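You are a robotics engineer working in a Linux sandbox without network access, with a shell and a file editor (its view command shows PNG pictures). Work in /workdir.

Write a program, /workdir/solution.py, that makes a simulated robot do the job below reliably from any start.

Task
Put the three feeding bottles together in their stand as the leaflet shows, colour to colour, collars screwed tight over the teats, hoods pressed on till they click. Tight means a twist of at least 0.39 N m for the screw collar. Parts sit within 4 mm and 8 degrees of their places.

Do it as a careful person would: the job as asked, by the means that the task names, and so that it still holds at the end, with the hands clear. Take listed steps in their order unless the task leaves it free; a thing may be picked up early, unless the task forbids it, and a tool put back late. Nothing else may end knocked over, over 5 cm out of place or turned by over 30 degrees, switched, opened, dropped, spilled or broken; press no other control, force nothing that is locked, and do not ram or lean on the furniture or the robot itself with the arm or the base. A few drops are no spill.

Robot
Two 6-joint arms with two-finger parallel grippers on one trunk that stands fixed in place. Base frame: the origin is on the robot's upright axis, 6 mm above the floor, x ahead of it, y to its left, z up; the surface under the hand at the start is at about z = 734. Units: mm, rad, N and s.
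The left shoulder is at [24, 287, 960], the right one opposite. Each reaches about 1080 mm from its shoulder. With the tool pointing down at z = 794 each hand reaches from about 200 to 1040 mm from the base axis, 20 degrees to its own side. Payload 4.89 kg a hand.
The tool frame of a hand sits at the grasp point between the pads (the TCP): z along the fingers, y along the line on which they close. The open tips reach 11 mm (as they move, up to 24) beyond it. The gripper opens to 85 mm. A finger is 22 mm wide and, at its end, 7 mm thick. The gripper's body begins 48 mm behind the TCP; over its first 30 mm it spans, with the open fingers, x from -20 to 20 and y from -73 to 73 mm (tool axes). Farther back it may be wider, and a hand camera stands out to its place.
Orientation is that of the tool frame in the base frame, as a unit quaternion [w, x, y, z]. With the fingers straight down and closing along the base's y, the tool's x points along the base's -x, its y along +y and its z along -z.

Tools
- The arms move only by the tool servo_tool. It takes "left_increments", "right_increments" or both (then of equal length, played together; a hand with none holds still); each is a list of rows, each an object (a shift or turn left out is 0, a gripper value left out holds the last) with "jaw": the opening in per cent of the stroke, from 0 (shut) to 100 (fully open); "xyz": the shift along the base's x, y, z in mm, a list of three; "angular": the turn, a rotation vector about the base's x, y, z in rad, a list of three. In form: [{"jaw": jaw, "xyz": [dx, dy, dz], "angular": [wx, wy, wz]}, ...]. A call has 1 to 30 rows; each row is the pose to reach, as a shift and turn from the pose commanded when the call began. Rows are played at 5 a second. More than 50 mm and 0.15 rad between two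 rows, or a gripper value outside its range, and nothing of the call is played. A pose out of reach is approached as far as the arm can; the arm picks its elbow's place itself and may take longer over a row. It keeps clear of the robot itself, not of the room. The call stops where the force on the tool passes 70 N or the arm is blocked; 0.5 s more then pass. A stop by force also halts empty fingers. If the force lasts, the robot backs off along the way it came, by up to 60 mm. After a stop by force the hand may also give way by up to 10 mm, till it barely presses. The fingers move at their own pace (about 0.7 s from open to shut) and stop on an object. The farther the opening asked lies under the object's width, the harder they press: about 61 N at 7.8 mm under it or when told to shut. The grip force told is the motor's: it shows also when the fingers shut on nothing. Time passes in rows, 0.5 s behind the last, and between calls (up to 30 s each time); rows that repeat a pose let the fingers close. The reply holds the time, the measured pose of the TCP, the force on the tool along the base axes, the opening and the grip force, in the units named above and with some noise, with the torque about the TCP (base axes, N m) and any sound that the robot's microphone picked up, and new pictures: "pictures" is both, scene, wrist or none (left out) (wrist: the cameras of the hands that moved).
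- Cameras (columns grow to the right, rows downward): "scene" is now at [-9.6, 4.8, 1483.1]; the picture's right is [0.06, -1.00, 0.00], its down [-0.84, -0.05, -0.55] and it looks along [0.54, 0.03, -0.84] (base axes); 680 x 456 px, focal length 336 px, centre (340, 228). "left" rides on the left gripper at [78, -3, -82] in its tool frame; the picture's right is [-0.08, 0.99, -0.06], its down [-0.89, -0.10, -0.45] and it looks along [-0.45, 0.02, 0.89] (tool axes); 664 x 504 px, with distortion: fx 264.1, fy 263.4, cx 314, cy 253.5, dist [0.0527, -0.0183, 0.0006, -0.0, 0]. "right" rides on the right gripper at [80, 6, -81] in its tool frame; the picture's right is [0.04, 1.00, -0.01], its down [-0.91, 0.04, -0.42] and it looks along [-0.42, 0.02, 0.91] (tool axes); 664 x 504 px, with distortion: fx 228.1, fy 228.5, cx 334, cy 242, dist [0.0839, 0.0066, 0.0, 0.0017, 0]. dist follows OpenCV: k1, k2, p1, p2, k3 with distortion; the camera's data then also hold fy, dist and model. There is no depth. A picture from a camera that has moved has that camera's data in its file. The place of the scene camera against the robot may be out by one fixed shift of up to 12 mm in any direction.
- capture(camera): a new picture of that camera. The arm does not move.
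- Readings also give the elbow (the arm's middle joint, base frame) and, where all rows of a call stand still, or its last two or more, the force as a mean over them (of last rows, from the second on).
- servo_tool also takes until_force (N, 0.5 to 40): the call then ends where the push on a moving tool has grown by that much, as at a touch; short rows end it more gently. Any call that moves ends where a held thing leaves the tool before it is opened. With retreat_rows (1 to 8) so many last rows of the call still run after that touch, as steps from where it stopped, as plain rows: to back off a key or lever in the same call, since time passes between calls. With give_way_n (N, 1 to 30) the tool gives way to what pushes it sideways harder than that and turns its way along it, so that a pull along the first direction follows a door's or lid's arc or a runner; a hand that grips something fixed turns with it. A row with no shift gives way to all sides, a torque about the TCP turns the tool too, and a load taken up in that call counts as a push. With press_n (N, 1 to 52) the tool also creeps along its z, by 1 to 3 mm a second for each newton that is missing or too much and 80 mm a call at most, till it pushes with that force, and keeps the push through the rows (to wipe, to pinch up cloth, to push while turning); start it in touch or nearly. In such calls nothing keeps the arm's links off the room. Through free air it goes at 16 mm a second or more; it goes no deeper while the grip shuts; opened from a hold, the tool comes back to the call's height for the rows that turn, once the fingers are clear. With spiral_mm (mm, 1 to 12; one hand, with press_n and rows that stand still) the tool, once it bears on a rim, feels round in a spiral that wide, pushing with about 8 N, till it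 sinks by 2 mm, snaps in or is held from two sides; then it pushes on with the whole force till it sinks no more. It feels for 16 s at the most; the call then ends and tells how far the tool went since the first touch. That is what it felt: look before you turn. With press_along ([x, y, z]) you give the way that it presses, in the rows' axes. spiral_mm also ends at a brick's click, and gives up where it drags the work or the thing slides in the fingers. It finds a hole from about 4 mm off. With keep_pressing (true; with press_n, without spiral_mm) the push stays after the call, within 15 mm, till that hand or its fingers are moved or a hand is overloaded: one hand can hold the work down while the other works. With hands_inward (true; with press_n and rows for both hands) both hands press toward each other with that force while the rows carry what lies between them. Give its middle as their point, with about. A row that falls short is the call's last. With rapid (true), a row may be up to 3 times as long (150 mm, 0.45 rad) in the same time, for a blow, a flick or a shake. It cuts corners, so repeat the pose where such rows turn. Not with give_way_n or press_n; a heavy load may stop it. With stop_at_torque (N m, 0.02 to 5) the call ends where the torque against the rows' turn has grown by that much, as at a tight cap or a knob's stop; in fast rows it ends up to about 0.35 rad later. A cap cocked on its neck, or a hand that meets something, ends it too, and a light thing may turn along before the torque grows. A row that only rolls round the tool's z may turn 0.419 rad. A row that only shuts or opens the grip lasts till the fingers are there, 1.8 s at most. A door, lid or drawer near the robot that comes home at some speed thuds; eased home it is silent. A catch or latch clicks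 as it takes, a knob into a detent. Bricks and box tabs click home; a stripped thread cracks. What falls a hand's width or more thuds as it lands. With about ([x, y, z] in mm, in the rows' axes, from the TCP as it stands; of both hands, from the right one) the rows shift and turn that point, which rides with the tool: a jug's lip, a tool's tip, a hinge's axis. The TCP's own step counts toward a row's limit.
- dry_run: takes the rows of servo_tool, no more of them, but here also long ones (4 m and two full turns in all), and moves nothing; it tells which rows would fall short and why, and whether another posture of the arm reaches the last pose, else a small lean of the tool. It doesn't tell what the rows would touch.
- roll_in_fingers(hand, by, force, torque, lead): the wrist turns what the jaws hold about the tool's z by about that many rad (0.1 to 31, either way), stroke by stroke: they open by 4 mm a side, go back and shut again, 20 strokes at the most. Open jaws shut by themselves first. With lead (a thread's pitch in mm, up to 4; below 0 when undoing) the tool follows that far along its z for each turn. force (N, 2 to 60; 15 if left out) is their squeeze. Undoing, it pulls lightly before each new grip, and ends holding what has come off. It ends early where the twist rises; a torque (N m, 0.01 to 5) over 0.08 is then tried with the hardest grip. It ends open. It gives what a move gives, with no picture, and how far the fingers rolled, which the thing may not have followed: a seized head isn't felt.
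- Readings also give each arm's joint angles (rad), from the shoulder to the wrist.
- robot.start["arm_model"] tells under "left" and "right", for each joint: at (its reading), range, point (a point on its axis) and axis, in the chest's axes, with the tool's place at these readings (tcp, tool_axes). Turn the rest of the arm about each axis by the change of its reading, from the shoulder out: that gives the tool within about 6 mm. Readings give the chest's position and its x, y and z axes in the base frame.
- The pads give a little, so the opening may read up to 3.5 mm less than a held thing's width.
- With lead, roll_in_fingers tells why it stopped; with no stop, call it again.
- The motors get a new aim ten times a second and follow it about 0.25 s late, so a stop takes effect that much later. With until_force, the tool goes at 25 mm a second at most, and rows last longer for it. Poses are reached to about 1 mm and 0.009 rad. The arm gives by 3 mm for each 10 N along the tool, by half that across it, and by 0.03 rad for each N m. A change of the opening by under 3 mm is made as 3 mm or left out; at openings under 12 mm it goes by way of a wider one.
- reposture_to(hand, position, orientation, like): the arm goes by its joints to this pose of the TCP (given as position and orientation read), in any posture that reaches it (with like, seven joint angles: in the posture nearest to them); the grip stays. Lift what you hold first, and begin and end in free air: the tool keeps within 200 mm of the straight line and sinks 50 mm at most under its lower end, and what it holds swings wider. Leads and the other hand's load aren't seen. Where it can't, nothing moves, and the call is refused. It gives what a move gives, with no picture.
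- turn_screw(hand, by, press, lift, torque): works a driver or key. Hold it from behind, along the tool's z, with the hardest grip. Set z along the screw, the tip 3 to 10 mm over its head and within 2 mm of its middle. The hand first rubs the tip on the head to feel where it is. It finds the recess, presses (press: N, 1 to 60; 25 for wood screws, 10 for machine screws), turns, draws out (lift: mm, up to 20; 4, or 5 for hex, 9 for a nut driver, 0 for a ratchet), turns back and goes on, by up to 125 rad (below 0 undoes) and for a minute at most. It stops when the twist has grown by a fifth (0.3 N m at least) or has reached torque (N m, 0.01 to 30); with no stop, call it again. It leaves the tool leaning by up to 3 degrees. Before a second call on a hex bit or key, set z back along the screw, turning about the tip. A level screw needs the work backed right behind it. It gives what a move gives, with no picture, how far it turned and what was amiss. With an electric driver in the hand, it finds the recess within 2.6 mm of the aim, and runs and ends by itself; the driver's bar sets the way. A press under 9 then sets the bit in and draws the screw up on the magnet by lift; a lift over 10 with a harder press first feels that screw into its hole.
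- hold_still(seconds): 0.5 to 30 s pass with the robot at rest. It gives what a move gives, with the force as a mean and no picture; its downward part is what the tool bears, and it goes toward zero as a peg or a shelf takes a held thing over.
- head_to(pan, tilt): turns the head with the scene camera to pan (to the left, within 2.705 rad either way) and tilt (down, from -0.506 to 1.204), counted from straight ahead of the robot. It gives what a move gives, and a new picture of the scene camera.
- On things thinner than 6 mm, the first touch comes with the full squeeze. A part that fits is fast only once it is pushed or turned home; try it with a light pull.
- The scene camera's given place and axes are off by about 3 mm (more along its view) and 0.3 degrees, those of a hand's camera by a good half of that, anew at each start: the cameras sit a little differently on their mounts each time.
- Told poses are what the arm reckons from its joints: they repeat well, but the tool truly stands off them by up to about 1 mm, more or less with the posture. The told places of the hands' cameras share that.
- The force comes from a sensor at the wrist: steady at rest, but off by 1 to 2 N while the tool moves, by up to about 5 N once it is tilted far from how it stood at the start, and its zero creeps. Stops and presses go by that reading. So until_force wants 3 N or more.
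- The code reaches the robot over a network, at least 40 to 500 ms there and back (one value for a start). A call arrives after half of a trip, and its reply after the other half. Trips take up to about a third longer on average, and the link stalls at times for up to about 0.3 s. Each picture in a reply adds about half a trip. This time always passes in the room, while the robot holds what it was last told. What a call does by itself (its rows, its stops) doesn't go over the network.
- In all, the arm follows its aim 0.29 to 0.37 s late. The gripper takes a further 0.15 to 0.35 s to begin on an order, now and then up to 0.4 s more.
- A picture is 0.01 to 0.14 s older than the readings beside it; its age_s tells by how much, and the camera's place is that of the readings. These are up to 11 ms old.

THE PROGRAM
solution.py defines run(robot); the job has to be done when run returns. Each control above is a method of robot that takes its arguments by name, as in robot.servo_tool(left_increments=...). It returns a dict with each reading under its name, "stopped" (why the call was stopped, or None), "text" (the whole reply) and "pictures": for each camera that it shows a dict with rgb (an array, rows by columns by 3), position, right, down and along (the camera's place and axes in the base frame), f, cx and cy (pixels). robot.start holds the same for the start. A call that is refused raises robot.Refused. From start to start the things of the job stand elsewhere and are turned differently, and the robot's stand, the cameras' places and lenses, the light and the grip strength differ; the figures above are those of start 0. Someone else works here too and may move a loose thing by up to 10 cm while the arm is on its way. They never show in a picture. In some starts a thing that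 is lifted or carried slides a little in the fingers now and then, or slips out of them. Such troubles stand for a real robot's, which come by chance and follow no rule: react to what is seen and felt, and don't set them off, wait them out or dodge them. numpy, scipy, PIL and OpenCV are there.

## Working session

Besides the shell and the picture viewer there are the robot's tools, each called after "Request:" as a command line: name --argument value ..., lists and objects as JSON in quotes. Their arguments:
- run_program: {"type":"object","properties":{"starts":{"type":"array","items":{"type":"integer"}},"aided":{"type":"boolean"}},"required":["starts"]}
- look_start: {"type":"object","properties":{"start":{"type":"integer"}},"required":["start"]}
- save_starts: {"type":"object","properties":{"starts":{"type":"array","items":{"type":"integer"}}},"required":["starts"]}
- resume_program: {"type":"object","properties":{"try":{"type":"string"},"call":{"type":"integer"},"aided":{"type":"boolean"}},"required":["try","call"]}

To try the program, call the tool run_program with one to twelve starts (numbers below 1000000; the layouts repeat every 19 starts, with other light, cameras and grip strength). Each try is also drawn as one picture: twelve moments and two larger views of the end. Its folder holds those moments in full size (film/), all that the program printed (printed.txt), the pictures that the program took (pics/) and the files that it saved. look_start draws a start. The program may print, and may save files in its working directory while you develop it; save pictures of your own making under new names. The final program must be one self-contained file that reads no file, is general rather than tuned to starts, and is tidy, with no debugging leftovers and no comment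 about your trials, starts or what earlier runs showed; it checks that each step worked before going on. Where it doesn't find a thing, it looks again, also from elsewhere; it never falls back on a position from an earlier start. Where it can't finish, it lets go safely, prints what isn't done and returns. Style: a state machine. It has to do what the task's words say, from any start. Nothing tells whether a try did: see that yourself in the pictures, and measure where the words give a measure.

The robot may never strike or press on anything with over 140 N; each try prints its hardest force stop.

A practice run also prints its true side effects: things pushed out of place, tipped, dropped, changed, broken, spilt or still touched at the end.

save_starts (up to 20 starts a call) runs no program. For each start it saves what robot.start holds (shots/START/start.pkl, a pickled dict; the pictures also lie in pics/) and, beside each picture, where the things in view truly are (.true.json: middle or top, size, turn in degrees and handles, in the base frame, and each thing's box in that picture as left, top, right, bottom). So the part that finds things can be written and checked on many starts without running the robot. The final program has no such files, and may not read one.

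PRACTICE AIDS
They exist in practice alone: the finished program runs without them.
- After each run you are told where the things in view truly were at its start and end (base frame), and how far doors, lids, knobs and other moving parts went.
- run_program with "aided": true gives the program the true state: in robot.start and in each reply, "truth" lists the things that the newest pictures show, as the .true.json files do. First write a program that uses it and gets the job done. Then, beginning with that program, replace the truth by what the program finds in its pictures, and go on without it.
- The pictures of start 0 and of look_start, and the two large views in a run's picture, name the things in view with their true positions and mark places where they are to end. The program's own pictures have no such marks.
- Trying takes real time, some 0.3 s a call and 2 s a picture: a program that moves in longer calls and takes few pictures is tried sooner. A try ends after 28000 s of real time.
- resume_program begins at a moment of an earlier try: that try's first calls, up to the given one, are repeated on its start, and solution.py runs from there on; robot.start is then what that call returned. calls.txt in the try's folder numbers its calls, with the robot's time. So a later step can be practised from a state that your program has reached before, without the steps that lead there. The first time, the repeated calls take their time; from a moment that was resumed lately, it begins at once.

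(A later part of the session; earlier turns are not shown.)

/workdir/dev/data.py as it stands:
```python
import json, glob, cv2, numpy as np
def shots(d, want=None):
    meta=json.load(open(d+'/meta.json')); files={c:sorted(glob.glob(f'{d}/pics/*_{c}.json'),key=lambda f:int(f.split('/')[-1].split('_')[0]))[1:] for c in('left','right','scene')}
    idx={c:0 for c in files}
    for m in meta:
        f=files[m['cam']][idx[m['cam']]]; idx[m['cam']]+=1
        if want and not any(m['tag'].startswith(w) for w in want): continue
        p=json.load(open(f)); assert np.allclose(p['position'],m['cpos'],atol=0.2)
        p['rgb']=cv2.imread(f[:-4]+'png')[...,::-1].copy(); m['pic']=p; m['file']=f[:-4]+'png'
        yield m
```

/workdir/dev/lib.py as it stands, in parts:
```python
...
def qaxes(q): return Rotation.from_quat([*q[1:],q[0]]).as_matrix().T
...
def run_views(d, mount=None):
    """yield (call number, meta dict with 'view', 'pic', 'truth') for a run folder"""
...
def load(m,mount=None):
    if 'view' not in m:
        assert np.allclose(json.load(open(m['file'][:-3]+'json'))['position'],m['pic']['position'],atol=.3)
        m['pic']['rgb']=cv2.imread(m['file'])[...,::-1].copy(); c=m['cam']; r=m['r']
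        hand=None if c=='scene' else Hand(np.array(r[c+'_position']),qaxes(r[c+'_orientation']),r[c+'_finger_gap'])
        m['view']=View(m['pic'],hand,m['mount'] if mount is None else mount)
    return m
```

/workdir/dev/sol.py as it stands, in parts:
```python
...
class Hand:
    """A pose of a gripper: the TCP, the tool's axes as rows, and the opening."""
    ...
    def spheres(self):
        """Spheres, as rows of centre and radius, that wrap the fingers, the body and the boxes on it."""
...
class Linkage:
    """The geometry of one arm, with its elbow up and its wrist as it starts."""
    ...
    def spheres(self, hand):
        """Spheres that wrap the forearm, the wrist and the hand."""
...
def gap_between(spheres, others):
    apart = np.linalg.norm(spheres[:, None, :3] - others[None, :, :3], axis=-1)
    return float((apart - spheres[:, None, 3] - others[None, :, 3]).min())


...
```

```bash
cd /workdir && awk '($1>=460 && $1<=531)' runs/016_start5/log.txt | grep '    \. ' | cut -c1-215 | sed "s/{'stop_at_torque': /{T/; s/stopped in row/SR/"; echo; awk '($1>=594 && $1<=596)' runs/016_start5/log.txt | cut -c1-200
```

```text
460 t1031    . r 13   [594.   35.  922.3] F [ 0.4  0.2 -0.5] Tz 0.1 g 71.5 0.0 j7 -1.244
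461 t1037    . r 25  {'until_force': 6.0} [594.2  34.8 802.1] F [-0.5 -0.6 -0.4] Tz -0.01 g 71.5 0.1 j7 -1.246
462 t1039    . r 1 jaw  [594.1  34.7 802.2] F [-0.3 -0.7  0. ] Tz 0.03 g 56.8 86.4 j7 -1.246
463 t1040    . r 2   [594.   32.5 802.3] F [-0.7  0.8  0.1] Tz 0.0 g 56.8 85.9 j7 -1.255
464 t1041    . l 1 jaw  [ 420.6  559.4 1055.7] F [-0.4  0.3  1.2] Tz -0.02 g 71.3 0.0 j7 -0.724
465 t1045    . l 13   [592.3 106.9 937.6] F [-0.1  0.6  1.1] Tz 0.0 g 71.3 0.0 j7 1.904
466 t1046    . l 1  {'pictures': 'wrist'} [592.5 107.2 937.4] F [-0.4  1.   1.3] Tz -0.01 g 71.3 0.1 j7 1.902
467 t1047    . l 3   [593.6  41.5 939.3] F [-0.3  1.   0.7] Tz -0.01 g 71.3 0.1 j7 2.004
468 t1048    . l 1  {'pictures': 'wrist'} [593.6  41.3 938.9] F [-0.4  1.1  0.8] Tz -0.02 g 71.3 0.2 j7 2.004
469 t1049    . l 3   [594.7  42.4 920.6] F [-0.3  0.3  1. ] Tz -0.01 g 71.3 0.0 j7 2.002
470 t1053    . l 13  {'until_force': 6.0} [595.3  42.  857.5] F [0.2 0.4 1.2] Tz -0.01 g 71.3 0.0 j7 1.993
471 t1055    . l 6  {T0.2} [595.3  41.4 857.2] F [0.2 0.6 0.9] Tz -0.01 g 71.3 0.1 j7 2.805
472 t1057    . l 1 jaw  [595.2  41.4 857.5] F [0.3 0.7 1.1] Tz 0.0 g 56.8 86.3 j7 2.805
473 t1063    . l 27  {T0.3} [594.5  41.2 856.9] F [-2.7 -2.5  1.1] Tz -0.02 g 56.8 86.1 j7 1.203
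474 t1065    . l 1 jaw  [594.2  41.6 857. ] F [-0.1  0.8  0.5] Tz 0.0 g 71.5 0.0 j7 1.201
475 t1068    . l 12  {T0.2} [596.1  41.5 855.3] F [-0.3  0.1  0.9] Tz -0.01 g 71.5 0.0 j7 2.803
476 t1071    . l 1 jaw  [595.7  41.7 855.7] F [-0.1 -2.4  1.1] Tz -0.01 g 57.5 87.9 j7 2.8
477 t1077    . l 27  {T0.3} [594.4  41.  854.9] F [-10.5   5.6  11.9] Tz 0.08 g 57.5 87.9 j7 1.203
478 t1080    . l 1 jaw  [593.3  41.1 854.9] F [-0.1  0.6  1. ] Tz -0.01 g 71.3 0.1 j7 1.203
479 t1083    . l 12  {T0.2} [597.6  42.4 856.4] F [-0.3  0.2  1. ] Tz -0.02 g 71.3 0.0 j7 2.798
480 t1085    . l 1 jaw  [596.6  41.3 857.3] F [-3.3 -1.9  3.5] Tz -0.03 g 57.3 88.2 j7 2.796
481 t1091    . l 27  {T0.3} [594.9  41.1 856.8] F [-14.2   4.3  11.9] Tz 0.02 g 57.3 88.0 j7 1.203
482 t1094    . l 1 jaw  [593.3  40.5 856.7] F [0.  0.7 1. ] Tz -0.01 g 70.8 0.3 j7 1.203
483 t1097    . l 12  {T0.2} [599.6  43.5 854.9] F [0.1 0.2 1.1] Tz 0.0 g 70.8 0.1 j7 2.798
484 t1099    . l 1 jaw  [597.3  41.4 857. ] F [-5.8 -6.1  5. ] Tz 0.03 g 57.3 87.7 j7 2.796
485 t1106    . l 27  {T0.3} [595.9  41.8 856.3] F [-17.4   2.5  15.9] Tz 0.03 g 57.3 87.7 j7 1.199
486 t1108    . l 1 jaw  [593.5  40.6 856.7] F [-0.3  0.2  1.1] Tz -0.01 g 70.8 0.0 j7 1.203
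487 t1112    . l 12  {T0.2} [601.   44.3 853.6] F [-0.5  0.2  1. ] Tz -0.01 g 70.8 0.0 j7 2.793
488 t1114    . l 1 jaw  [598.5  41.6 857.3] F [-8.4 -7.3  4.6] Tz 0.0 g 58.0 88.8 j7 2.793
489 t1120    . l 27  {T0.3} [596.3  42.2 856.6] F [-14.2 -10.2   6.7] Tz -0.05 g 58.0 88.8 j7 1.194
490 t1122    . l 1 jaw  [596.3  42.3 856.9] F [-0.5  0.7  0.7] Tz 0.0 g 71.5 0.1 j7 1.192
491 t1125    . l 12  {T0.2} [600.4  44.2 852.1] F [0.  0.4 1.4] Tz -0.01 g 71.5 0.1 j7 2.8
492 t1127    . l 1 jaw  [598.3  41.5 854.9] F [-6.1 -5.6  7.4] Tz 0.04 g 56.8 88.9 j7 2.796
493 t1134    . l 27  {T0.3} [595.3  41.3 854.2] F [-15.6  -4.7  10. ] Tz 0.06 g 56.8 88.6 j7 1.203
494 t1136    . l 1 jaw  [592.4  40.  854. ] F [0.2 0.6 1.2] Tz -0.01 g 71.5 0.1 j7 1.208
495 t1139    . l 12  {T0.2} [602.   46.2 853.8] F [-2.   0.5  0.6] Tz -0.06 g 71.5 0.3 j7 2.782
496 t1142    . l 1 jaw  [599.7  43.  857.8] F [-12.2  -8.3  10.4] Tz 0.03 g 56.4 87.7 j7 2.782
497 t1148    . l 27  {T0.3} [597.   42.3 857.4] F [-21.1  -7.   14.2] Tz 0.05 g 56.4 88.3 j7 1.19
498 t1151    . l 1 jaw  [593.5  40.7 857.3] F [-0.2  0.7  0.2] Tz 0.0 g 71.3 0.1 j7 1.196
499 t1154    . l 12  {T0.2} [603.4  45.8 853.2] F [-5.2 -2.8  3.5] Tz -0.04 g 71.5 3.8 j7 2.787
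500 t1157    . l 1 jaw  [601.2  42.  857. ] F [-13.  -10.5  11.6] Tz 0.12 g 57.5 89.1 j7 2.794
501 t1163    . l 27  {T0.3} [596.6  41.5 856.7] F [-26.6 -12.1  16.3] Tz 0.1 g 57.5 88.9 j7 1.197
502 t1166    . l 1 jaw  [593.   38.8 856.4] F [-0.1  0.3  1.2] Tz -0.01 g 71.3 0.0 j7 1.218
503 t1170    . l 12  {T0.2} [604.2  47.1 851.7] F [-6.3 -6.5  1.9] Tz -0.01 g 71.5 5.4 j7 2.768
504 t1172    . l 1 jaw  [601.2  44.  855.8] F [-16.3 -15.9  12.8] Tz 0.05 g 56.4 88.3 j7 2.779
505 t1178    . l 27  {T0.3} [597.2  43.3 855.4] F [-29.1 -15.5  17.2] Tz 0.06 g 56.4 87.8 j7 1.182
506 t1182    . l 1 jaw  [593.7  40.9 856. ] F [-0.5  0.2  1.2] Tz -0.01 g 71.3 0.0 j7 1.197
507 t1186    . l 12  {T0.2} [604.3  48.  851. ] F [-9.9 -7.5  2.5] Tz -0.04 g 72.0 6.6 j7 2.766
508 t1188    . l 1 jaw  [602.   43.9 855.4] F [-17.8 -17.2  13.4] Tz 0.05 g 57.5 89.0 j7 2.777
509 t1195    . l 27  {T0.3} [599.   44.4 855.2] F [-29.9 -14.4  17.5] Tz 0.12 g 57.5 89.0 j7 1.183
510 t1198    . l 1 jaw  [593.4  41.1 854.9] F [0.2 0.7 1.1] Tz -0.01 g 71.3 0.1 j7 1.203
511 t1202    . l 12  {T0.2} [606.4  48.  852.8] F [-9.7 -9.7  4.4] Tz 0.02 g 72.0 8.0 j7 2.756
512 t1204    . l 1 jaw  [603.8  44.1 857.3] F [-17.9 -18.3  15.5] Tz 0.12 g 56.8 89.8 j7 2.763
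513 t1212    . l 27  {T0.3} [598.8  42.8 856.8] F [-39.  -16.7  22.1] Tz 0.2 g 56.8 89.0 j7 1.18
514 t1215    . l 1 jaw  [592.8  40.3 856.5] F [-0.3 -0.2  1. ] Tz -0.01 g 71.3 0.1 j7 1.201
515 t1217    . l 12  {T0.2} [607.   53.2 850.6] F [-2.6 -0.3  1.7] Tz 0.01 g 71.3 0.7 j7 1.749 SR 6 (left hand): the torque grew by the amount asked; the commanded pose is now the measur
516 t1219    . l 7  {T0.2} [595.1  41.7 856.9] F [0.  0.4 1.3] Tz 0.0 g 71.3 0.0 j7 2.599
517 t1222    . l 1 jaw  [596.2  42.3 857.5] F [1.  2.7 3. ] Tz -0.02 g 57.3 86.9 j7 2.599
518 t1227    . l 24  {T0.3} [596.   41.8 857. ] F [ 6.4 -5.   0.6] Tz 0.0 g 57.3 86.8 j7 1.196
519 t1229    . l 1 jaw  [596.2  41.5 856.8] F [-0.3  0.2  0.6] Tz -0.01 g 71.5 0.0 j7 1.196
520 t1232    . l 11  {T0.2} [594.6  42.6 855.6] F [0.  0.5 0.7] Tz 0.0 g 71.5 0.1 j7 2.597
521 t1234    . l 1 jaw  [595.1  42.8 856.2] F [-0.5  1.1  2.5] Tz -0.02 g 57.3 87.0 j7 2.599
522 t1240    . l 24  {T0.3} [596.1  42.9 855.3] F [2.  6.1 8.2] Tz -0.04 g 57.3 86.9 j7 1.194
523 t1242    . l 1 jaw  [596.4  43.1 855.5] F [-0.2  0.4  1. ] Tz 0.0 g 70.8 0.0 j7 1.19
524 t1244    . l 11  {T0.2} [593.3  40.9 855.8] F [-0.3  0.1  1.4] Tz -0.02 g 70.8 0.1 j7 2.606
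525 t1247    . l 1 jaw  [594.8  41.7 856.7] F [3.  2.3 2.4] Tz -0.02 g 57.5 88.1 j7 2.609
526 t1252    . l 24  {T0.3} [595.3  41.9 855.7] F [4.4 2.4 4.7] Tz 0.02 g 57.5 88.4 j7 1.206
527 t1254    . l 1 jaw  [596.1  42.4 856. ] F [-0.1  0.3  1.1] Tz -0.01 g 71.3 0.1 j7 1.206
528 t1257    . l 11  {T0.2} [592.5  40.8 855.5] F [-0.4  0.6  0.7] Tz -0.01 g 71.3 0.1 j7 2.599
529 t1260    . l 1 jaw  [594.  42. 857.] F [4.  3.2 4.2] Tz -0.04 g 57.5 88.1 j7 2.599
530 t1265    . l 24  {T0.3} [594.8  41.6 856.2] F [7.5 3.2 4.2] Tz 0.04 g 57.5 88.1 j7 1.197
531 t1267    . l 1 jaw  [595.8  42.7 856.4] F [-0.2  0.5  1.2] Tz 0.0 g 71.5 0.0 j7 1.196

594 t1402    . r 20   [623.2 141.5 924.2] F [0.1 2.  0.7] Tz -0.11 g 71.5 0.1 j7 -1.784 right hand out of reach, approached as far as the arm can: row 19 (row 19: the arm would meet the robot's body
595 t1403    . r 26  {'until_force': 6.0} [623.3 141.4 923.9] F [-0.1  2.2  0.7] Tz -0.11 g 71.5 0.0 j7 -1.784 right hand out of reach, approached as far as the arm can: row 1 (row 1: the arm would me
596 t1404    . r 26  {'until_force': 6.0} [623.3 141.4 924. ] F [0.1 2.2 0.8] Tz -0.12 g 71.5 0.0 j7 -1.784 right hand out of reach, approached as far as the arm can: row 1 (row 1: the arm would meet 
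596 t1404 !! SETBACK the right hand met something on its way down
596 t1404 == RECOVER tighten blue right
```

```bash
cd /workdir && awk '($1>=623 && $1<=642) || ($1>=670 && $1<=689) || ($1>=731 && $1<=757)' runs/016_start5/log.txt | grep '    \. ' | cut -c1-175 | sed "s/{'stop_at_torque': /{T/; s/stopped in row/SR/"
```

```text
623 t1467    . r 12   [616.2 137.4 920.4] F [0.1 1.5 0. ] Tz -0.06 g 71.5 0.2 j7 0.775
624 t1472    . r 23  {'until_force': 6.0} [617.3 138.1 807.1] F [-0.3  2.7 -0.1] Tz -0.2 g 71.5 0.1 j7 0.78
625 t1474    . r 1 jaw  [617.1 138.1 807.2] F [-0.3  2.1  0.5] Tz -0.13 g 57.3 87.1 j7 0.782
626 t1475    . r 1   [617.  137.4 807.5] F [0.6 3.  1. ] Tz -0.08 g 57.3 87.1 j7 0.78
627 t1480    . l 14   [683.6 105.4 938.2] F [0.2 0.3 1.4] Tz 0.0 g 71.3 0.1 j7 -0.18
628 t1482    . l 1  {'pictures': 'wrist'} [683.6 105.4 938.2] F [0.3 0.4 1.5] Tz 0.0 g 71.3 0.0 j7 -0.18
629 t1483    . l 3   [625.6 133.4 938.3] F [0.1 0.5 1.6] Tz 0.01 g 71.5 0.1 j7 -0.197
630 t1484    . l 1  {'pictures': 'wrist'} [625.8 133.3 938.3] F [0.2 0.5 1.5] Tz 0.01 g 71.3 0.1 j7 -0.197
631 t1485    . l 3   [626.2 135.8 921.3] F [-0.5  0.4  1.5] Tz 0.02 g 71.3 0.0 j7 -0.201
632 t1489    . l 13  {'until_force': 6.0} [627.  135.3 856.3] F [-0.1  0.5  1.9] Tz 0.01 g 71.3 0.0 j7 -0.211
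633 t1491    . l 6  {T0.2} [626.  135.3 857.5] F [0.1 0.1 1.5] Tz 0.0 g 71.3 0.0 j7 0.599
634 t1493    . l 1 jaw  [626.  135.3 857.7] F [0.  0.1 1.7] Tz 0.0 g 57.5 87.8 j7 0.6
635 t1499    . l 27  {T0.3} [626.  135.1 856.6] F [-1.1  0.1  4.6] Tz 0.05 g 57.5 87.4 j7 -1.002
636 t1500    . l 1 jaw  [626.3 136.1 855.4] F [0.  0.  1.1] Tz 0.01 g 71.3 0.0 j7 -1.0
637 t1504    . l 12  {T0.2} [625.9 135.1 857.8] F [-0.3  0.4  0.9] Tz 0.01 g 71.3 0.0 j7 0.593
638 t1506    . l 1 jaw  [625.9 135.2 858.1] F [0.  0.5 1.1] Tz 0.01 g 57.3 87.5 j7 0.593
639 t1512    . l 27  {T0.3} [626.  135.1 856.9] F [-0.7  0.9  4.3] Tz 0.05 g 57.3 88.3 j7 -1.007
640 t1514    . l 1 jaw  [626.1 134.7 856.2] F [-0.4  0.6  1.5] Tz -0.01 g 70.8 0.1 j7 -1.005
641 t1517    . l 12  {T0.2} [626.6 136.4 856.7] F [0.  0.5 1.1] Tz -0.01 g 70.8 0.0 j7 0.597
642 t1519    . l 1 jaw  [626.6 135.8 857.4] F [ 0.  -0.1  1.5] Tz 0.0 g 57.5 89.2 j7 0.597
670 t1616    . l 1 jaw  [628.  140.8 856. ] F [  2.6 -13.7   6.6] Tz 0.02 g 57.5 89.0 j7 0.581
671 t1622    . l 27  {T0.3} [626.  136.7 855.3] F [ -3.6 -21.7  10.5] Tz 0.08 g 57.5 89.2 j7 -1.004
672 t1625    . l 1 jaw  [626.3 134.3 855.4] F [-0.7 -0.2  1.3] Tz 0.01 g 71.3 0.1 j7 -0.995
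673 t1628    . l 12  {T0.2} [626.9 145.1 851.8] F [ 0.3 -4.6 -0.1] Tz -0.02 g 71.5 1.6 j7 0.574
674 t1631    . l 1 jaw  [628.7 141.6 855.4] F [  5.1 -14.3   6.5] Tz 0.09 g 57.3 88.2 j7 0.574
675 t1637    . l 27  {T0.3} [626.  136.9 855. ] F [ -2.6 -27.3   7.7] Tz 0.12 g 57.3 87.7 j7 -1.011
676 t1640    . l 1 jaw  [626.7 132.6 855.1] F [-0.4  0.2  0.9] Tz 0.01 g 71.5 0.0 j7 -0.993
677 t1644    . l 12  {T0.2} [626.7 146.8 853. ] F [ 0.8 -7.9  0.3] Tz -0.02 g 72.0 3.8 j7 0.56
678 t1646    . l 1 jaw  [628.1 143.3 856.1] F [  3.9 -18.5   4.9] Tz 0.13 g 57.5 87.9 j7 0.557
679 t1652    . l 27  {T0.3} [625.5 138.9 855.8] F [ -4.6 -31.2  10.8] Tz 0.1 g 57.5 88.1 j7 -1.021
680 t1654    . l 1 jaw  [626.  135.5 856. ] F [0.  0.  1.3] Tz 0.0 g 71.5 0.5 j7 -1.009
681 t1658    . l 12  {T0.2} [627.4 146.7 852.7] F [ 0.1 -7.8  1.5] Tz -0.02 g 72.0 3.7 j7 0.56
682 t1661    . l 1 jaw  [628.  143.2 856.9] F [  2.6 -17.1   8.9] Tz 0.05 g 57.5 88.1 j7 0.567
683 t1667    . l 27  {T0.3} [625.7 138.6 856.2] F [ -4.8 -30.7  12.5] Tz 0.13 g 57.5 88.3 j7 -1.007
684 t1670    . l 1 jaw  [626.4 133.4 856.6] F [-0.5  0.5  1.3] Tz 0.0 g 71.3 0.1 j7 -0.988
685 t1674    . l 12  {T0.2} [628.  148.1 852.6] F [  0.5 -10.9   3. ] Tz 0.01 g 72.0 5.9 j7 0.553
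686 t1676    . l 1 jaw  [629.2 144.8 856.7] F [  2.2 -22.6  11.5] Tz 0.1 g 57.5 88.8 j7 0.557
687 t1682    . l 27  {T0.3} [625.6 139.8 856.4] F [-10.6 -37.   23.7] Tz 0.07 g 57.5 88.6 j7 -1.026
688 t1685    . l 1 jaw  [626.2 133.3 856.6] F [0.1 0.1 1. ] Tz 0.0 g 71.3 0.2 j7 -1.007
689 t1686    . l 3   [627.4 152.2 889.7] F [-0.2  0.   1. ] Tz -0.02 g 71.3 0.1 j7 -1.038
731 t1778    . l 3   [626.9 138.5 921.5] F [-0.2 -0.4  1.3] Tz 0.02 g 71.3 0.2 j7 -0.199
732 t1782    . l 13  {'until_force': 6.0} [626.7 138.1 856.9] F [-0.1 -0.2  1.3] Tz 0.01 g 71.3 0.0 j7 -0.199
733 t1783    . l 6  {T0.2} [626.  138.1 856.9] F [-0.5  0.1  1.2] Tz 0.0 g 71.3 0.0 j7 0.595
734 t1786    . l 1 jaw  [626.  138.1 857.2] F [-0.4  0.   1.1] Tz -0.02 g 57.5 87.8 j7 0.595
735 t1792    . l 27  {T0.3} [626.  137.6 856.4] F [-3.4 -1.5 11.6] Tz -0.05 g 57.5 87.7 j7 -1.004
736 t1794    . l 1 jaw  [625.7 137.6 856.7] F [-0.1  0.2  1. ] Tz 0.0 g 71.3 0.1 j7 -1.004
737 t1798    . l 12  {T0.2} [626.9 138.6 855.9] F [-0.4 -0.1  0.5] Tz 0.01 g 71.3 0.0 j7 0.59
738 t1800    . l 1 jaw  [627.1 138.5 856. ] F [-1.3 -1.   1.2] Tz -0.05 g 57.3 86.3 j7 0.588
739 t1804    . l 27  {T0.3} [626.7 137.9 855.2] F [1.1 0.  4.4] Tz -0.03 g 57.3 86.3 j7 -0.3 SR 17 (left hand): the torque grew by the amount aske
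740 t1806    . l 4   [626.7 137.9 855.2] F [1.2 0.8 5. ] Tz 0.14 g 57.3 85.5 j7 -0.321
741 t1808    . l 4   [626.9 137.8 855.3] F [-1.3 -0.8  1. ] Tz -0.09 g 57.3 85.3 j7 -0.356
742 t1809    . l 4   [626.8 137.8 855.3] F [ 0.2 -0.2  1.6] Tz -0.06 g 57.3 85.5 j7 -0.393
743 t1811    . l 4   [626.9 137.7 855.4] F [-0.1  0.5  0.3] Tz 0.06 g 57.3 84.5 j7 -0.426
744 t1812    . l 4   [626.8 137.7 855.4] F [-2.4 -1.4  0.9] Tz -0.11 g 57.3 84.4 j7 -0.463
745 t1814    . l 4   [626.8 137.7 855.2] F [0.4 0.8 1.7] Tz 0.1 g 57.3 84.7 j7 -0.499
746 t1815    . l 4   [626.7 137.6 855.4] F [-2.1 -1.   1.1] Tz -0.07 g 57.3 84.3 j7 -0.527
747 t1817    . l 4   [626.7 137.5 855.2] F [-0.1 -0.1  1.1] Tz 0.45 g 57.3 84.0 j7 -0.557
748 t1818    . l 1  {'pictures': 'wrist'} [626.6 137.9 855.3] F [-1.5 -3.1  1.4] Tz 0.0 g 57.3 83.7 j7 -0.56
749 t1819    . l 1 jaw  [626.6 137.7 855.4] F [0.1 0.  0.7] Tz 0.0 g 71.5 0.0 j7 -0.569
750 t1822    . l 9  {T0.2} [626.8 138.5 857.2] F [0.1 0.1 0.4] Tz 0.0 g 71.5 0.1 j7 0.597
751 t1824    . l 1 jaw  [626.7 138.9 857.2] F [-0.5  1.8  1. ] Tz 0.19 g 57.5 86.9 j7 0.597
752 t1825    . l 27  {T0.3} [626.6 138.7 857. ] F [-0.9  0.6  0.9] Tz 0.09 g 57.5 86.9 j7 0.581 SR 3 (left hand): the torque grew by the amount as
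753 t1826    . l 4   [626.6 138.4 857.1] F [ 0.6 -1.5  1.8] Tz 0.47 g 57.5 86.7 j7 0.565
754 t1828    . l 4   [626.7 138.1 857.2] F [-0.6 -1.   1.8] Tz 1.23 g 57.5 87.1 j7 0.548
755 t1829    . l 1  {'pictures': 'wrist'} [626.7 138.1 857.1] F [-0.5 -1.1  0.8] Tz 0.99 g 57.5 87.0 j7 0.546
756 t1830    . l 1 jaw  [626.7 138.7 857.1] F [0.2 0.1 1. ] Tz -0.01 g 71.5 0.0 j7 0.518
757 t1831    . l 3   [626.7 138.6 896.9] F [-0.3 -0.1  0.6] Tz -0.01 g 71.5 0.1 j7 0.517
```

```bash
cd /workdir && cat > dev/t13.py <<'E'
import pickle,glob,numpy as np,collections,re
from scipy.spatial.transform import Rotation as R
np.set_printoptions(precision=2,suppress=True,linewidth=200)
G=collections.defaultdict(list); texts=collections.Counter(); ex={}
for d in sorted(glob.glob('/workdir/runs/01[56]_*')):
    st,rec=pickle.load(open(d+'/rec.pkl','rb'))
    def meas(r,s): return np.array(r[s+'_position'],float),R.from_quat(np.roll(r[s+'_orientation'],-1))
    aim={s:meas(st,s) for s in('left','right')}; last={s:'start' for s in aim}
    for n,(name,k,r) in enumerate(rec,1):
        for l in r['text'].split('\n'):
            if not l.startswith(('time','left_','right_','chest','head pan','truth')):
                key=name+': '+re.sub(r'-?[\d.]+|left|right','#',l)[:70]; texts[key]+=1; ex[key]=l
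        if name!='servo_tool': continue
        s='left' if 'left_increments' in k else 'right'; row=k[s+'_increments'][-1]
        p,q=aim[s]; p=p+row.get('xyz',0); q=R.from_rotvec(row.get('angular',[0,0,0]))*q
        m=meas(r,s); F=np.linalg.norm(r[s+'_contact_force'])
        kind='spiral' if 'spiral_mm' in k else 'press' if 'press_n' in k else 'stopT' if r['stopped'] and 'torque' in r['stopped'] else 'stop' if r['stopped'] else 'short' if 'out of reach' in r['text'] else None
        if kind: aim[s]=m; last[s]=kind; continue
        aim[s]=(p,q)
        if F<4 and 'jaw' not in row and len(k[s+'_increments'])>1:
            G[last[s]].append([*(m[0]-p),*(1000*(m[1]*q.inv()).as_rotvec())])
            if last[s]!='plain' and np.linalg.norm(m[0]-p)>2: aim[s]=m
            last[s]='plain'
for k,v in G.items():
    v=np.array(v); print(k,len(v),'mean',v.mean(0),'sd',v.std(0),'max',np.abs(v).max(0))
for k,c in texts.most_common(): print(c,k.split(':')[0],ex[k][:330])
print([k for k in rec[5][2]])
E
python3 dev/t13.py
```

```text
start 20 mean [-0.26  0.01 -0.2  -0.5  -2.    0.  ] sd [0.27 0.3  0.31 3.02 1.41 0.89] max [1.  0.6 0.6 6.  4.  2. ]
plain 3802 mean [-0.06 -0.02 -0.02 -0.29 -0.12 -0.04] sd [0.52 0.46 0.84 4.57 4.58 6.22] max [ 2.85  2.24  6.66 24.95 24.94 46.97]
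stop 145 mean [-0.16  0.07 -0.03 -0.84  0.34 -0.23] sd [0.38 0.31 0.37 3.77 3.45 3.03] max [ 1.54  1.1   2.5  16.   11.16 10.77]
stopT 27 mean [ 0.03 -0.04  0.08 -0.23 -0.09 14.39] sd [0.21 0.17 0.14 1.95 2.04 6.55] max [ 0.5   0.5   0.3   6.25  7.14 20.49]
press 37 mean [ -1.32  -0.05 -14.83   0.21  10.24  -0.09] sd [0.57 0.87 5.58 6.23 5.38 1.44] max [ 2.98  2.   27.66 16.96 24.86  6.16]
spiral 112 mean [-0.38  0.81 -3.42  4.12  2.13 11.33] sd [0.84 0.5  0.37 3.93 4.24 5.86] max [ 2.2   2.4   4.7  15.36 11.85 21.39]
short 2 mean [ 0.18 -0.06 -0.07  2.07 -2.66 -1.01] sd [0.18 0.16 0.13 1.93 1.34 0.99] max [0.36 0.21 0.2  4.   4.   2.  ]
8083 servo_tool left joints allow a turn about the tool's z of: [2.269, -3.665]
306 servo_tool hardest press of base, trunk or arm so far: 65 N
298 servo_tool stopped in row 13 (left hand): the force on the tool changed by as much as was asked; the commanded pose now lies on the row's line, as far along as the tool got
293 servo_tool stops so far: 1
112 servo_tool the left tool went since the first touch: [-0.6, 1.4, -2.0]
30 dry_run every row is in reach
28 servo_tool stopped in row 16 (right hand): the torque grew by the amount asked; the commanded pose is now the measured one
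27 servo_tool heard: snap
17 servo_tool the right forearm leant on something, up to 16 N
10 servo_tool heard: thud
6 servo_tool stopped in row 2 (left hand): the held thing left the tool; the commanded pose is now the measured one
4 servo_tool right hand out of reach, approached as far as the arm can: row 1 (row 1: the arm would meet the robot's body; short by 5.0 mm and 0.017 rad)
1 servo_tool heard: thud, thud
1 servo_tool stopped in row 1 (right hand): the arm was blocked (forearm on something outside); the commanded pose is now the measured one
['stopped', 'text', 'time', 'left_position', 'left_orientation', 'left_contact_force', 'left_torque', 'left_finger_gap', 'left_gripper_force', 'left_joint angles', 'left_elbow', 'right_position', 'right_orientation', 'right_contact_force', 'right_torque', 'right_finger_gap', 'right_gripper_force', 'right_joint angles', 'right_elbow', "left joints allow a turn about the tool's z of", 'chest position', 'chest axes', 'head pan, tilt', 'truth', 'pictures']
```

```bash
cd /workdir && grep -c "leant\|hardest\|blocked" runs/01[456]*/log.txt; for f in $(grep -l "leant" runs/01[456]*/log.txt); do echo $f; grep -B4 "leant\|blocked" $f | sed 's/hardest press of base, trunk or arm so far/HP/; s/stops so far: 1//' | cut -c1-250 | head -60; done
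```

```text
runs/014_start0/log.txt:0
runs/014_start7/log.txt:0
runs/015_start0/log.txt:0
runs/015_start11/log.txt:0
runs/015_start15/log.txt:0
runs/015_start16/log.txt:0
runs/015_start2/log.txt:0
runs/015_start8/log.txt:0
runs/016_start1/log.txt:0
runs/016_start3/log.txt:0
runs/016_start4/log.txt:306
runs/016_start5/log.txt:0
runs/016_start4/log.txt
602 t1584    . r 1  {'pictures': 'wrist'} [ 717.3 -128.5  942.5] F [ 0.3 -0.3  0.9] Tz 0.0 g 66.0 0.0 j7 0.009
602 t1584 stand [ 658.  -138.   737.5] 0.74
602 t1584 locate blue collar [ 664.  -139.8  843.9] tilt 0.0 ERR [-0.   0.2  1.9] truetilt 0 shift [ 1.3 -0.3  0. ] 1.0
603 t1588    . r 10   [ 655.4 -136.7  910. ] F [-0.9 -0.6 -0.9] Tz 0.11 g 66.0 0.0 j7 0.449
604 t1593    . r 21  {'until_force': 6.0} [ 656.4 -136.4  809.5] F [-0.7 -0.1 -0.5] Tz 0.04 g 66.0 0.2 j7 0.443 the right forearm leant on something, up to 44 N HP: 44 N
605 t1594    . r 1  {'until_force': 6.0} [ 656.3 -136.7  806.6] F [-1.4 -0.7 -1.3] Tz 0.15 g 66.0 0.0 j7 0.456 the right forearm leant on something, up to 52 N HP: 52 N
606 t1596    . r 1 jaw  [ 656.1 -137.5  807. ] F [-0.4 -0.9  1.2] Tz 0.08 g 51.6 84.6 j7 0.454 the right forearm leant on something, up to 58 N HP: 58 N
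607 t1597    . r 1   [ 656.  -137.4  807. ] F [ 0.2 -1.3 -0.5] Tz 0.1 g 51.6 84.4 j7 0.456 the right forearm leant on something, up to 44 N HP: 58 N
607 t1597 == TIGHTEN tighten blue right
608 t1602    . l 20   [ 723.4 -164.3  933. ] F [-0.2 -0.4  0.2] Tz 0.0 g 66.8 0.1 j7 0.183 the right forearm leant on something, up to 46 N HP: 58 N
609 t1604    . l 1  {'pictures': 'wrist'} [ 723.7 -164.   932.9] F [-0.2 -0.2  0. ] Tz 0.02 g 66.8 0.0 j7 0.183 the right forearm leant on something, up to 41 N HP: 58 N
610 t1606    . l 3   [ 664.1 -140.6  932.1] F [ 0.  -0.2 -0.3] Tz 0.02 g 66.8 0.1 j7 0.197 the right forearm leant on something, up to 41 N HP: 58 N
611 t1607    . l 1  {'pictures': 'wrist'} [ 664.1 -140.7  932.3] F [ 0.  -0.4 -0.2] Tz 0.01 g 66.8 0.1 j7 0.197 the right forearm leant on something, up to 38 N HP: 58 N
611 t1607 locate blue collar [ 663.7 -139.8  842.9] tilt 0.0 ERR [-0.3  0.2  0.9] truetilt 0 shift [ 1.  -0.3  2.7] 0.81
611 t1607 relyaw [([688.0, -57.0], 179.0), ([664.0, -140.0], 209.0), ([636.0, -223.0], 119.0)]
612 t1609    . l 3   [ 663.3 -139.7  916.1] F [-0.1 -0.7 -0.3] Tz 0.02 g 66.8 0.1 j7 0.197 the right forearm leant on something, up to 39 N HP: 58 N
613 t1613    . l 13  {'until_force': 6.0} [ 663.7 -138.8  851.8] F [ 0.  -1.   0.4] Tz 0.03 g 66.8 0.0 j7 0.199 the right forearm leant on something, up to 38 N HP: 58 N
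614 t1615    . l 6  {'stop_at_torque': 0.2} [ 663.7 -139.7  852. ] F [ 1.5 -1.8  0.8] Tz -0.01 g 66.8 0.1 j7 0.99 the right forearm leant on something, up to 58 N HP: 58 N
615 t1618    . l 1 jaw  [ 662.9 -139.6  851.4] F [-1.5 -1.1  0.1] Tz 0.01 g 52.8 85.7 j7 0.99 the right forearm leant on something, up to 53 N HP: 58 N
616 t1624    . l 27  {'stop_at_torque': 0.3} [ 663.2 -139.4  850.6] F [1.3 1.1 2.1] Tz 0.04 g 52.8 86.1 j7 -0.602 the right forearm leant on something, up to 56 N HP: 58 N
617 t1625    . l 1 jaw  [ 664.  -139.5  850.7] F [ 0.4 -0.8  1.3] Tz 0.0 g 66.4 0.1 j7 -0.604 the right forearm leant on something, up to 79 N HP: 65 N  stopped in row 1 (right hand): the arm was blocked (forearm on something outside); the commanded 
618 t1626    . l 1 jaw  [ 663.9 -139.6  852. ] F [ 0.7 -0.5  3.4] Tz -0.01 g 66.4 0.1 j7 -0.604 the right forearm leant on something, up to 24 N HP: 65 N 
619 t1629    . l 12  {'stop_at_torque': 0.2} [ 664.1 -139.7  850.8] F [ 1.5 -1.7  1.2] Tz 0.01 g 66.4 0.1 j7 0.998 the right forearm leant on something, up to 25 N HP: 65 N 
--
622 t1639    . l 1 jaw  [ 664.5 -140.   848.9] F [ 1.9  1.2 -0.2] Tz -0.04 g 66.4 0.0 j7 -0.602 HP: 65 N 
623 t1642    . l 12  {'stop_at_torque': 0.2} [ 663.3 -140.   852.6] F [ 1.1 -1.5  1.4] Tz 0.0 g 66.4 0.1 j7 0.998 HP: 65 N 
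624 t1645    . l 1 jaw  [ 663.4 -140.   851.3] F [ 0.5 -1.2  0.7] Tz 0.02 g 52.8 87.2 j7 0.997 HP: 65 N 
625 t1651    . l 27  {'stop_at_torque': 0.3} [ 663.4 -139.4  851.1] F [-1.7 -0.8 -0.2] Tz -0.02 g 52.8 86.8 j7 -0.6 HP: 65 N 
626 t1653    . l 1 jaw  [ 663.4 -139.2  851.6] F [ 0.9 -0.1  2.5] Tz 0.04 g 66.4 0.1 j7 -0.6 the right forearm leant on something, up to 16 N HP: 65 N 
```

```bash
cd /workdir && grep " plan " runs/016_start4/log.txt; cat > /tmp/a.py <<'E'
import sys; sys.path.insert(0,'/workdir/dev')
from lib import *
st,rec=pickle.load(open('/workdir/runs/016_start4/rec.pkl','rb'))
r=rec[606][2]; print({k:r[k] for k in r if k.startswith('right')})
L=Linkage(np.add(st['arm_model']['right']['point'][0],st['chest position'])); h=Hand(np.array(r['right_position']),qaxes(r['right_orientation']),50)
print(np.degrees([h.yaw,h.pitch])); print(L.spheres(h)[:18])
V=run_views('/workdir/runs/016_start4'); print(V[609]['file'],V[611]['file'])
for n in (602,609,611,max(k for k in V if k<680)): print(n,[(t['name'][-4:],t['centre'],t['tilt']) for t in V[n]['truth'] if 'hood' in t['name']])
E
python3 /tmp/a.py; ls runs/016_start4/film; grep "found.*hood" runs/016_start4/log.txt | cut -c1-120 | tail -12
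```

```text
536 t1393 plan ('left', array([ 61.3, -74. , 111. ]), 1.6)
599 t1574 plan ('right', array([-18.7,  62. ,  23.6]), 1.6)
662 t1751 plan ('right', array([-67.9, -74. , -50.7]), 1.2000000000000002)
{'right_position': [656.0, -137.4, 807.0], 'right_orientation': [0.509, 0.143, 0.845, -0.086], 'right_contact_force': [0.2, -1.3, -0.5], 'right_torque': [-0.07, -0.11, 0.1], 'right_finger_gap': 51.6, 'right_gripper_force': 84.4, 'right_joint angles': [0.473, 0.923, 0.0, 1.929, 3.768, 2.264, 0.456], 'right_elbow': [358.9, -259.1, 1216.0], "right joints allow a turn about the tool's z of": [2.618, -3.491]}
[-19.2   62.12]
[[ 361.6  -265.15 1216.5    47.  ]
 [ 372.65 -259.47 1174.76   47.  ]
 [ 383.71 -253.8  1133.01   47.  ]
 [ 394.76 -248.12 1091.26   47.  ]
 [ 405.81 -242.44 1049.52   47.  ]
 [ 416.86 -236.77 1007.77   47.  ]
 [ 427.91 -231.09  966.03   47.  ]
 [ 438.97 -225.41  924.28   47.  ]
 [ 450.02 -219.74  882.53   47.  ]
 [ 461.07 -214.06  840.79   47.  ]
 [ 467.92 -227.4   840.79   47.  ]
 [ 445.08 -182.93  840.79   47.  ]
 [ 422.24 -138.45  840.79   47.  ]
 [ 389.02 -100.42  824.92   47.  ]
 [ 410.67  -89.3   856.66   47.  ]
 [ 432.32  -78.18  888.4    47.  ]
 [ 453.97  -67.07  920.15   47.  ]
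 [ 435.61  -60.67  930.43   47.  ]]
/workdir/runs/016_start4/pics/664_left.png /workdir/runs/016_start4/pics/666_left.png
602 [('hood', [643.0, -424.0, 760.0], 0), ('hood', [468.0, 75.0, 760.0], 0), ('hood', [485.0, -168.0, 760.0], 0)]
609 [('hood', [643.0, -424.0, 760.0], 0), ('hood', [468.0, 75.0, 760.0], 0), ('hood', [485.0, -168.0, 760.0], 0)]
611 [('hood', [643.0, -424.0, 760.0], 0), ('hood', [468.0, 75.0, 760.0], 0), ('hood', [485.0, -167.0, 760.0], 0)]
672 [('hood', [643.0, -424.0, 760.0], 0), ('hood', [468.0, 75.0, 760.0], 0), ('hood', [490.0, -159.0, 760.0], 0)]
00_0s.png
01_53s.png
02_93s.png
03_209s.png
04_360s.png
05_529s.png
06_821s.png
07_1094s.png
08_1350s.png
09_1665s.png
10_1948s.png
11_2331s.png
374 t1008 found blue hood [467.2  74.7 760.4] tilt 0.0 ERR [-0.8 -0.3  0.4] truetilt 0 0.96
374 t1008 found green hood [ 484.  -168.7  760.4] tilt 0.0 ERR [-1.  -0.7  0.4] truetilt 0 0.95
446 t1188 found blue hood [466.9  74.9 760.4] tilt 0.0 ERR [-1.1 -0.1  0.4] truetilt 0 0.96
446 t1188 found pink hood [ 642.6 -424.5  760.4] tilt 0.0 ERR [-0.4 -0.5  0.4] truetilt 0 0.96
446 t1188 found green hood [ 483.8 -168.5  760.4] tilt 0.0 ERR [-1.2 -0.5  0.4] truetilt 0 0.95
497 t1307 found blue hood [467.   74.8 760.4] tilt 0.0 ERR [-1.  -0.2  0.4] truetilt 0 0.96
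497 t1307 found pink hood [ 642.7 -424.6  760.4] tilt 0.0 ERR [-0.3 -0.6  0.4] truetilt 0 0.96
497 t1307 found green hood [ 484.  -168.5  760.4] tilt 0.0 ERR [-1.  -0.5  0.4] truetilt 0 0.95
763 t2006 found blue hood [466.8  75.1 760.4] tilt 0.0 ERR [-1.2  0.1  0.4] truetilt 0 0.96
763 t2006 found pink hood [ 642.6 -424.5  760.4] tilt 0.0 ERR [-0.4 -0.5  0.4] truetilt 0 0.96
798 t2084 found blue hood [466.9  74.7 760.4] tilt 0.0 ERR [-1.1 -0.3  0.4] truetilt 0 0.96
798 t2084 found pink hood [711.5  20.7 760.4] tilt 180.0 ERR [-0.5 -0.3  0.4] truetilt 180 0.82
```

```bash
cd /workdir && cat > /tmp/a.py <<'E'
import sys; sys.path.insert(0,'/workdir/dev')
from lib import *
st,rec=pickle.load(open('/workdir/runs/016_start5/rec.pkl','rb'))
for n in (591,593,594,595,623):
    r=rec[n-1][2]; print(n,r.get('right_joint angles'),r.get('right_position'),[l for l in r['text'].split('\n') if 'reach' in l])
print([ (np.round(x['xyz']),np.round(x['angular'],2)) for x in rec[590][1]['right_increments']])
r=rec[593][2]
L=Linkage(np.add(st['arm_model']['right']['point'][0],st['chest position'])); h=Hand(np.array(r['right_position']),qaxes(r['right_orientation']),71)
print(np.degrees([h.yaw,h.pitch]))
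# all holds so far: joint angles and self gap
for d in sorted(glob.glob('/workdir/runs/01[456]_*')):
    st,rec=pickle.load(open(d+'/rec.pkl','rb')); seen=set()
    for n,(name,k,r) in enumerate(rec,1):
        if name!='servo_tool': continue
        s='left' if 'left_increments' in k else 'right'
        h=Hand(np.array(r[s+'_position']),qaxes(r[s+'_orientation']),r[s+'_finger_gap'])
        if abs(h.pitch)>0.9 and len(k[s+'_increments'])>5 and not k.get('until_force')==4:
            L=Linkage(np.add(st['arm_model'][s]['point'][0],st['chest position'])); sp=L.spheres(h)
            g=gap_between(sp[:10],sp[18:])
            if g<25: print(d[-11:],n,s[0],np.degrees([h.yaw,h.pitch]).round(),h.position[2],np.array(r[s+'_joint angles'])[3:],'gap %.0f'%g,'wrist %.0f'%gap_between(sp[:10],sp[16:18]),'SHORT'*('out of reach' in r['text']))
E
python3 /tmp/a.py; cat dev/t9.py
```

```text
591 None None ['every row is in reach']
593 [0.604, 0.953, 0.0, 0.656, 1.607, 1.566, -0.002] [673.0, 166.8, 948.7] []
594 [0.876, 0.895, 0.0, 1.201, 2.281, 2.597, -1.784] [623.2, 141.5, 924.2] ["right hand out of reach, approached as far as the arm can: row 19 (row 19: the arm would meet the robot's body; short by 5.0 mm and 0.175 rad)"]
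595 [0.876, 0.895, 0.0, 1.201, 2.279, 2.597, -1.784] [623.3, 141.4, 923.9] ["right hand out of reach, approached as far as the arm can: row 1 (row 1: the arm would meet the robot's body; short by 4.0 mm and 0.017 rad)"]
623 [0.876, 0.916, 0.0, 1.401, 3.028, 2.581, 0.775] [616.2, 137.4, 920.4] []
[(array([ 2., 10.,  2.]), array([-0.23, -0.02,  0.12])), (array([ 5., 26.,  6.]), array([-0.56, -0.1 ,  0.3 ])), (array([ 8., 41.,  9.]), array([-0.88, -0.25,  0.46])), (array([11., 57., 13.]), array([-1.18, -0.45,  0.58])), (array([14., 72., 17.]), array([-1.46, -0.72,  0.67])), (array([17., 87., 20.]), array([-1.69, -1.04,  0.69])), (array([ 21., 103.,  24.]), array([-1.88, -1.41,  0.63])), (array([  21.,  103., -116.]), array([-1.88, -1.41,  0.63]))]
[146.44 -59.44]
/015_start2 101 r [150. -62.] 853.6 [ 1.17  2.73  2.58 -2.13] gap 21 wrist 73 
/015_start2 102 r [150. -62.] 801.0 [ 1.15  2.79  2.58 -2.13] gap 21 wrist 73 
/016_start5 623 r [-18.  66.] 920.4 [1.4  3.03 2.58 0.78] gap 22 wrist 73 
/016_start5 624 r [-18.  66.] 807.1 [1.36 3.18 2.58 0.78] gap 22 wrist 73 
/016_start5 696 r [-17.  66.] 917.1 [1.41 3.02 2.57 0.79] gap 23 wrist 73 
/016_start5 723 r [-18.  66.] 919.6 [1.41 3.02 2.58 0.78] gap 22 wrist 73 
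/016_start5 724 r [-18.  66.] 808.1 [1.36 3.17 2.58 0.78] gap 22 wrist 73 
/016_start5 764 r [-19.  66.] 918.0 [1.38 2.97 2.6  0.82] gap 20 wrist 73 
from lib import *
def bench_of(s):
    d=pickle.load(open(f'../shots/{s}/start.pkl','rb')); T=json.load(open(f'../shots/{s}/pics/000_scene.true.json'))['things']; th=T[0]
    b=Bench(); sc=th['size'][0]/280; b.stand=Stand(np.array([*th['centre'][:2],th['foot_top_z'][0]]),np.radians(th['yaw']),sc)
    b.leaflet=find_leaflet(View(d['pictures']['scene']),b.stand)
    b.loose=[Part(KIND[t['name']],'pink',sc,at_height(t['centre'],b.table)) for t in T if t['name'] in KIND]
    return b,[Arm(None,h,d) for h in('left','right')]
if __name__=='__main__':
  for s in range(19):
    b,arms=bench_of(s); t=time.time()
    b.loose0=[p.foot[:2] for p in b.loose]; g=[max(b.best_grasp(a,p)[0] for a in arms) for p in b.loose]
    b.loose=[p for p in b.loose if p.kind=='hood']; b.progress=dict.fromkeys(COLOURS,3); o=[]
    for c in COLOURS:
        th=b.things(but=b.place('collar',c)); P=b.screwing_plans(arms,c,th)
        if not P: o.append('NONE'); continue
        p=P[0]; sp=p.holder.linkage.spheres(p.hold)
        o.append(f"{len(P)}:{p.holder.side[0]} rel{np.degrees(wrap(p.hold.yaw-p.holder.linkage.azimuth(p.hold))):.0f} p{np.degrees(p.hold.pitch):.0f} room{b.clearance(sp[sp[:,3]>9],th):.0f} sl{p.holder.linkage.slack(p.hold):.0f} btw{min(gap_between(sp,p.turner.linkage.spheres(turning_grasp(b.place('tighten',c),p.yaw-k))) for k in(0,p.stroke/2,p.stroke)):.0f} st{p.stroke:.1f}")
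    print(s,'grasp',np.round(min(g)),b.loose0[np.argmin(g)],' | '.join(o),round(time.time()-t,1))
```

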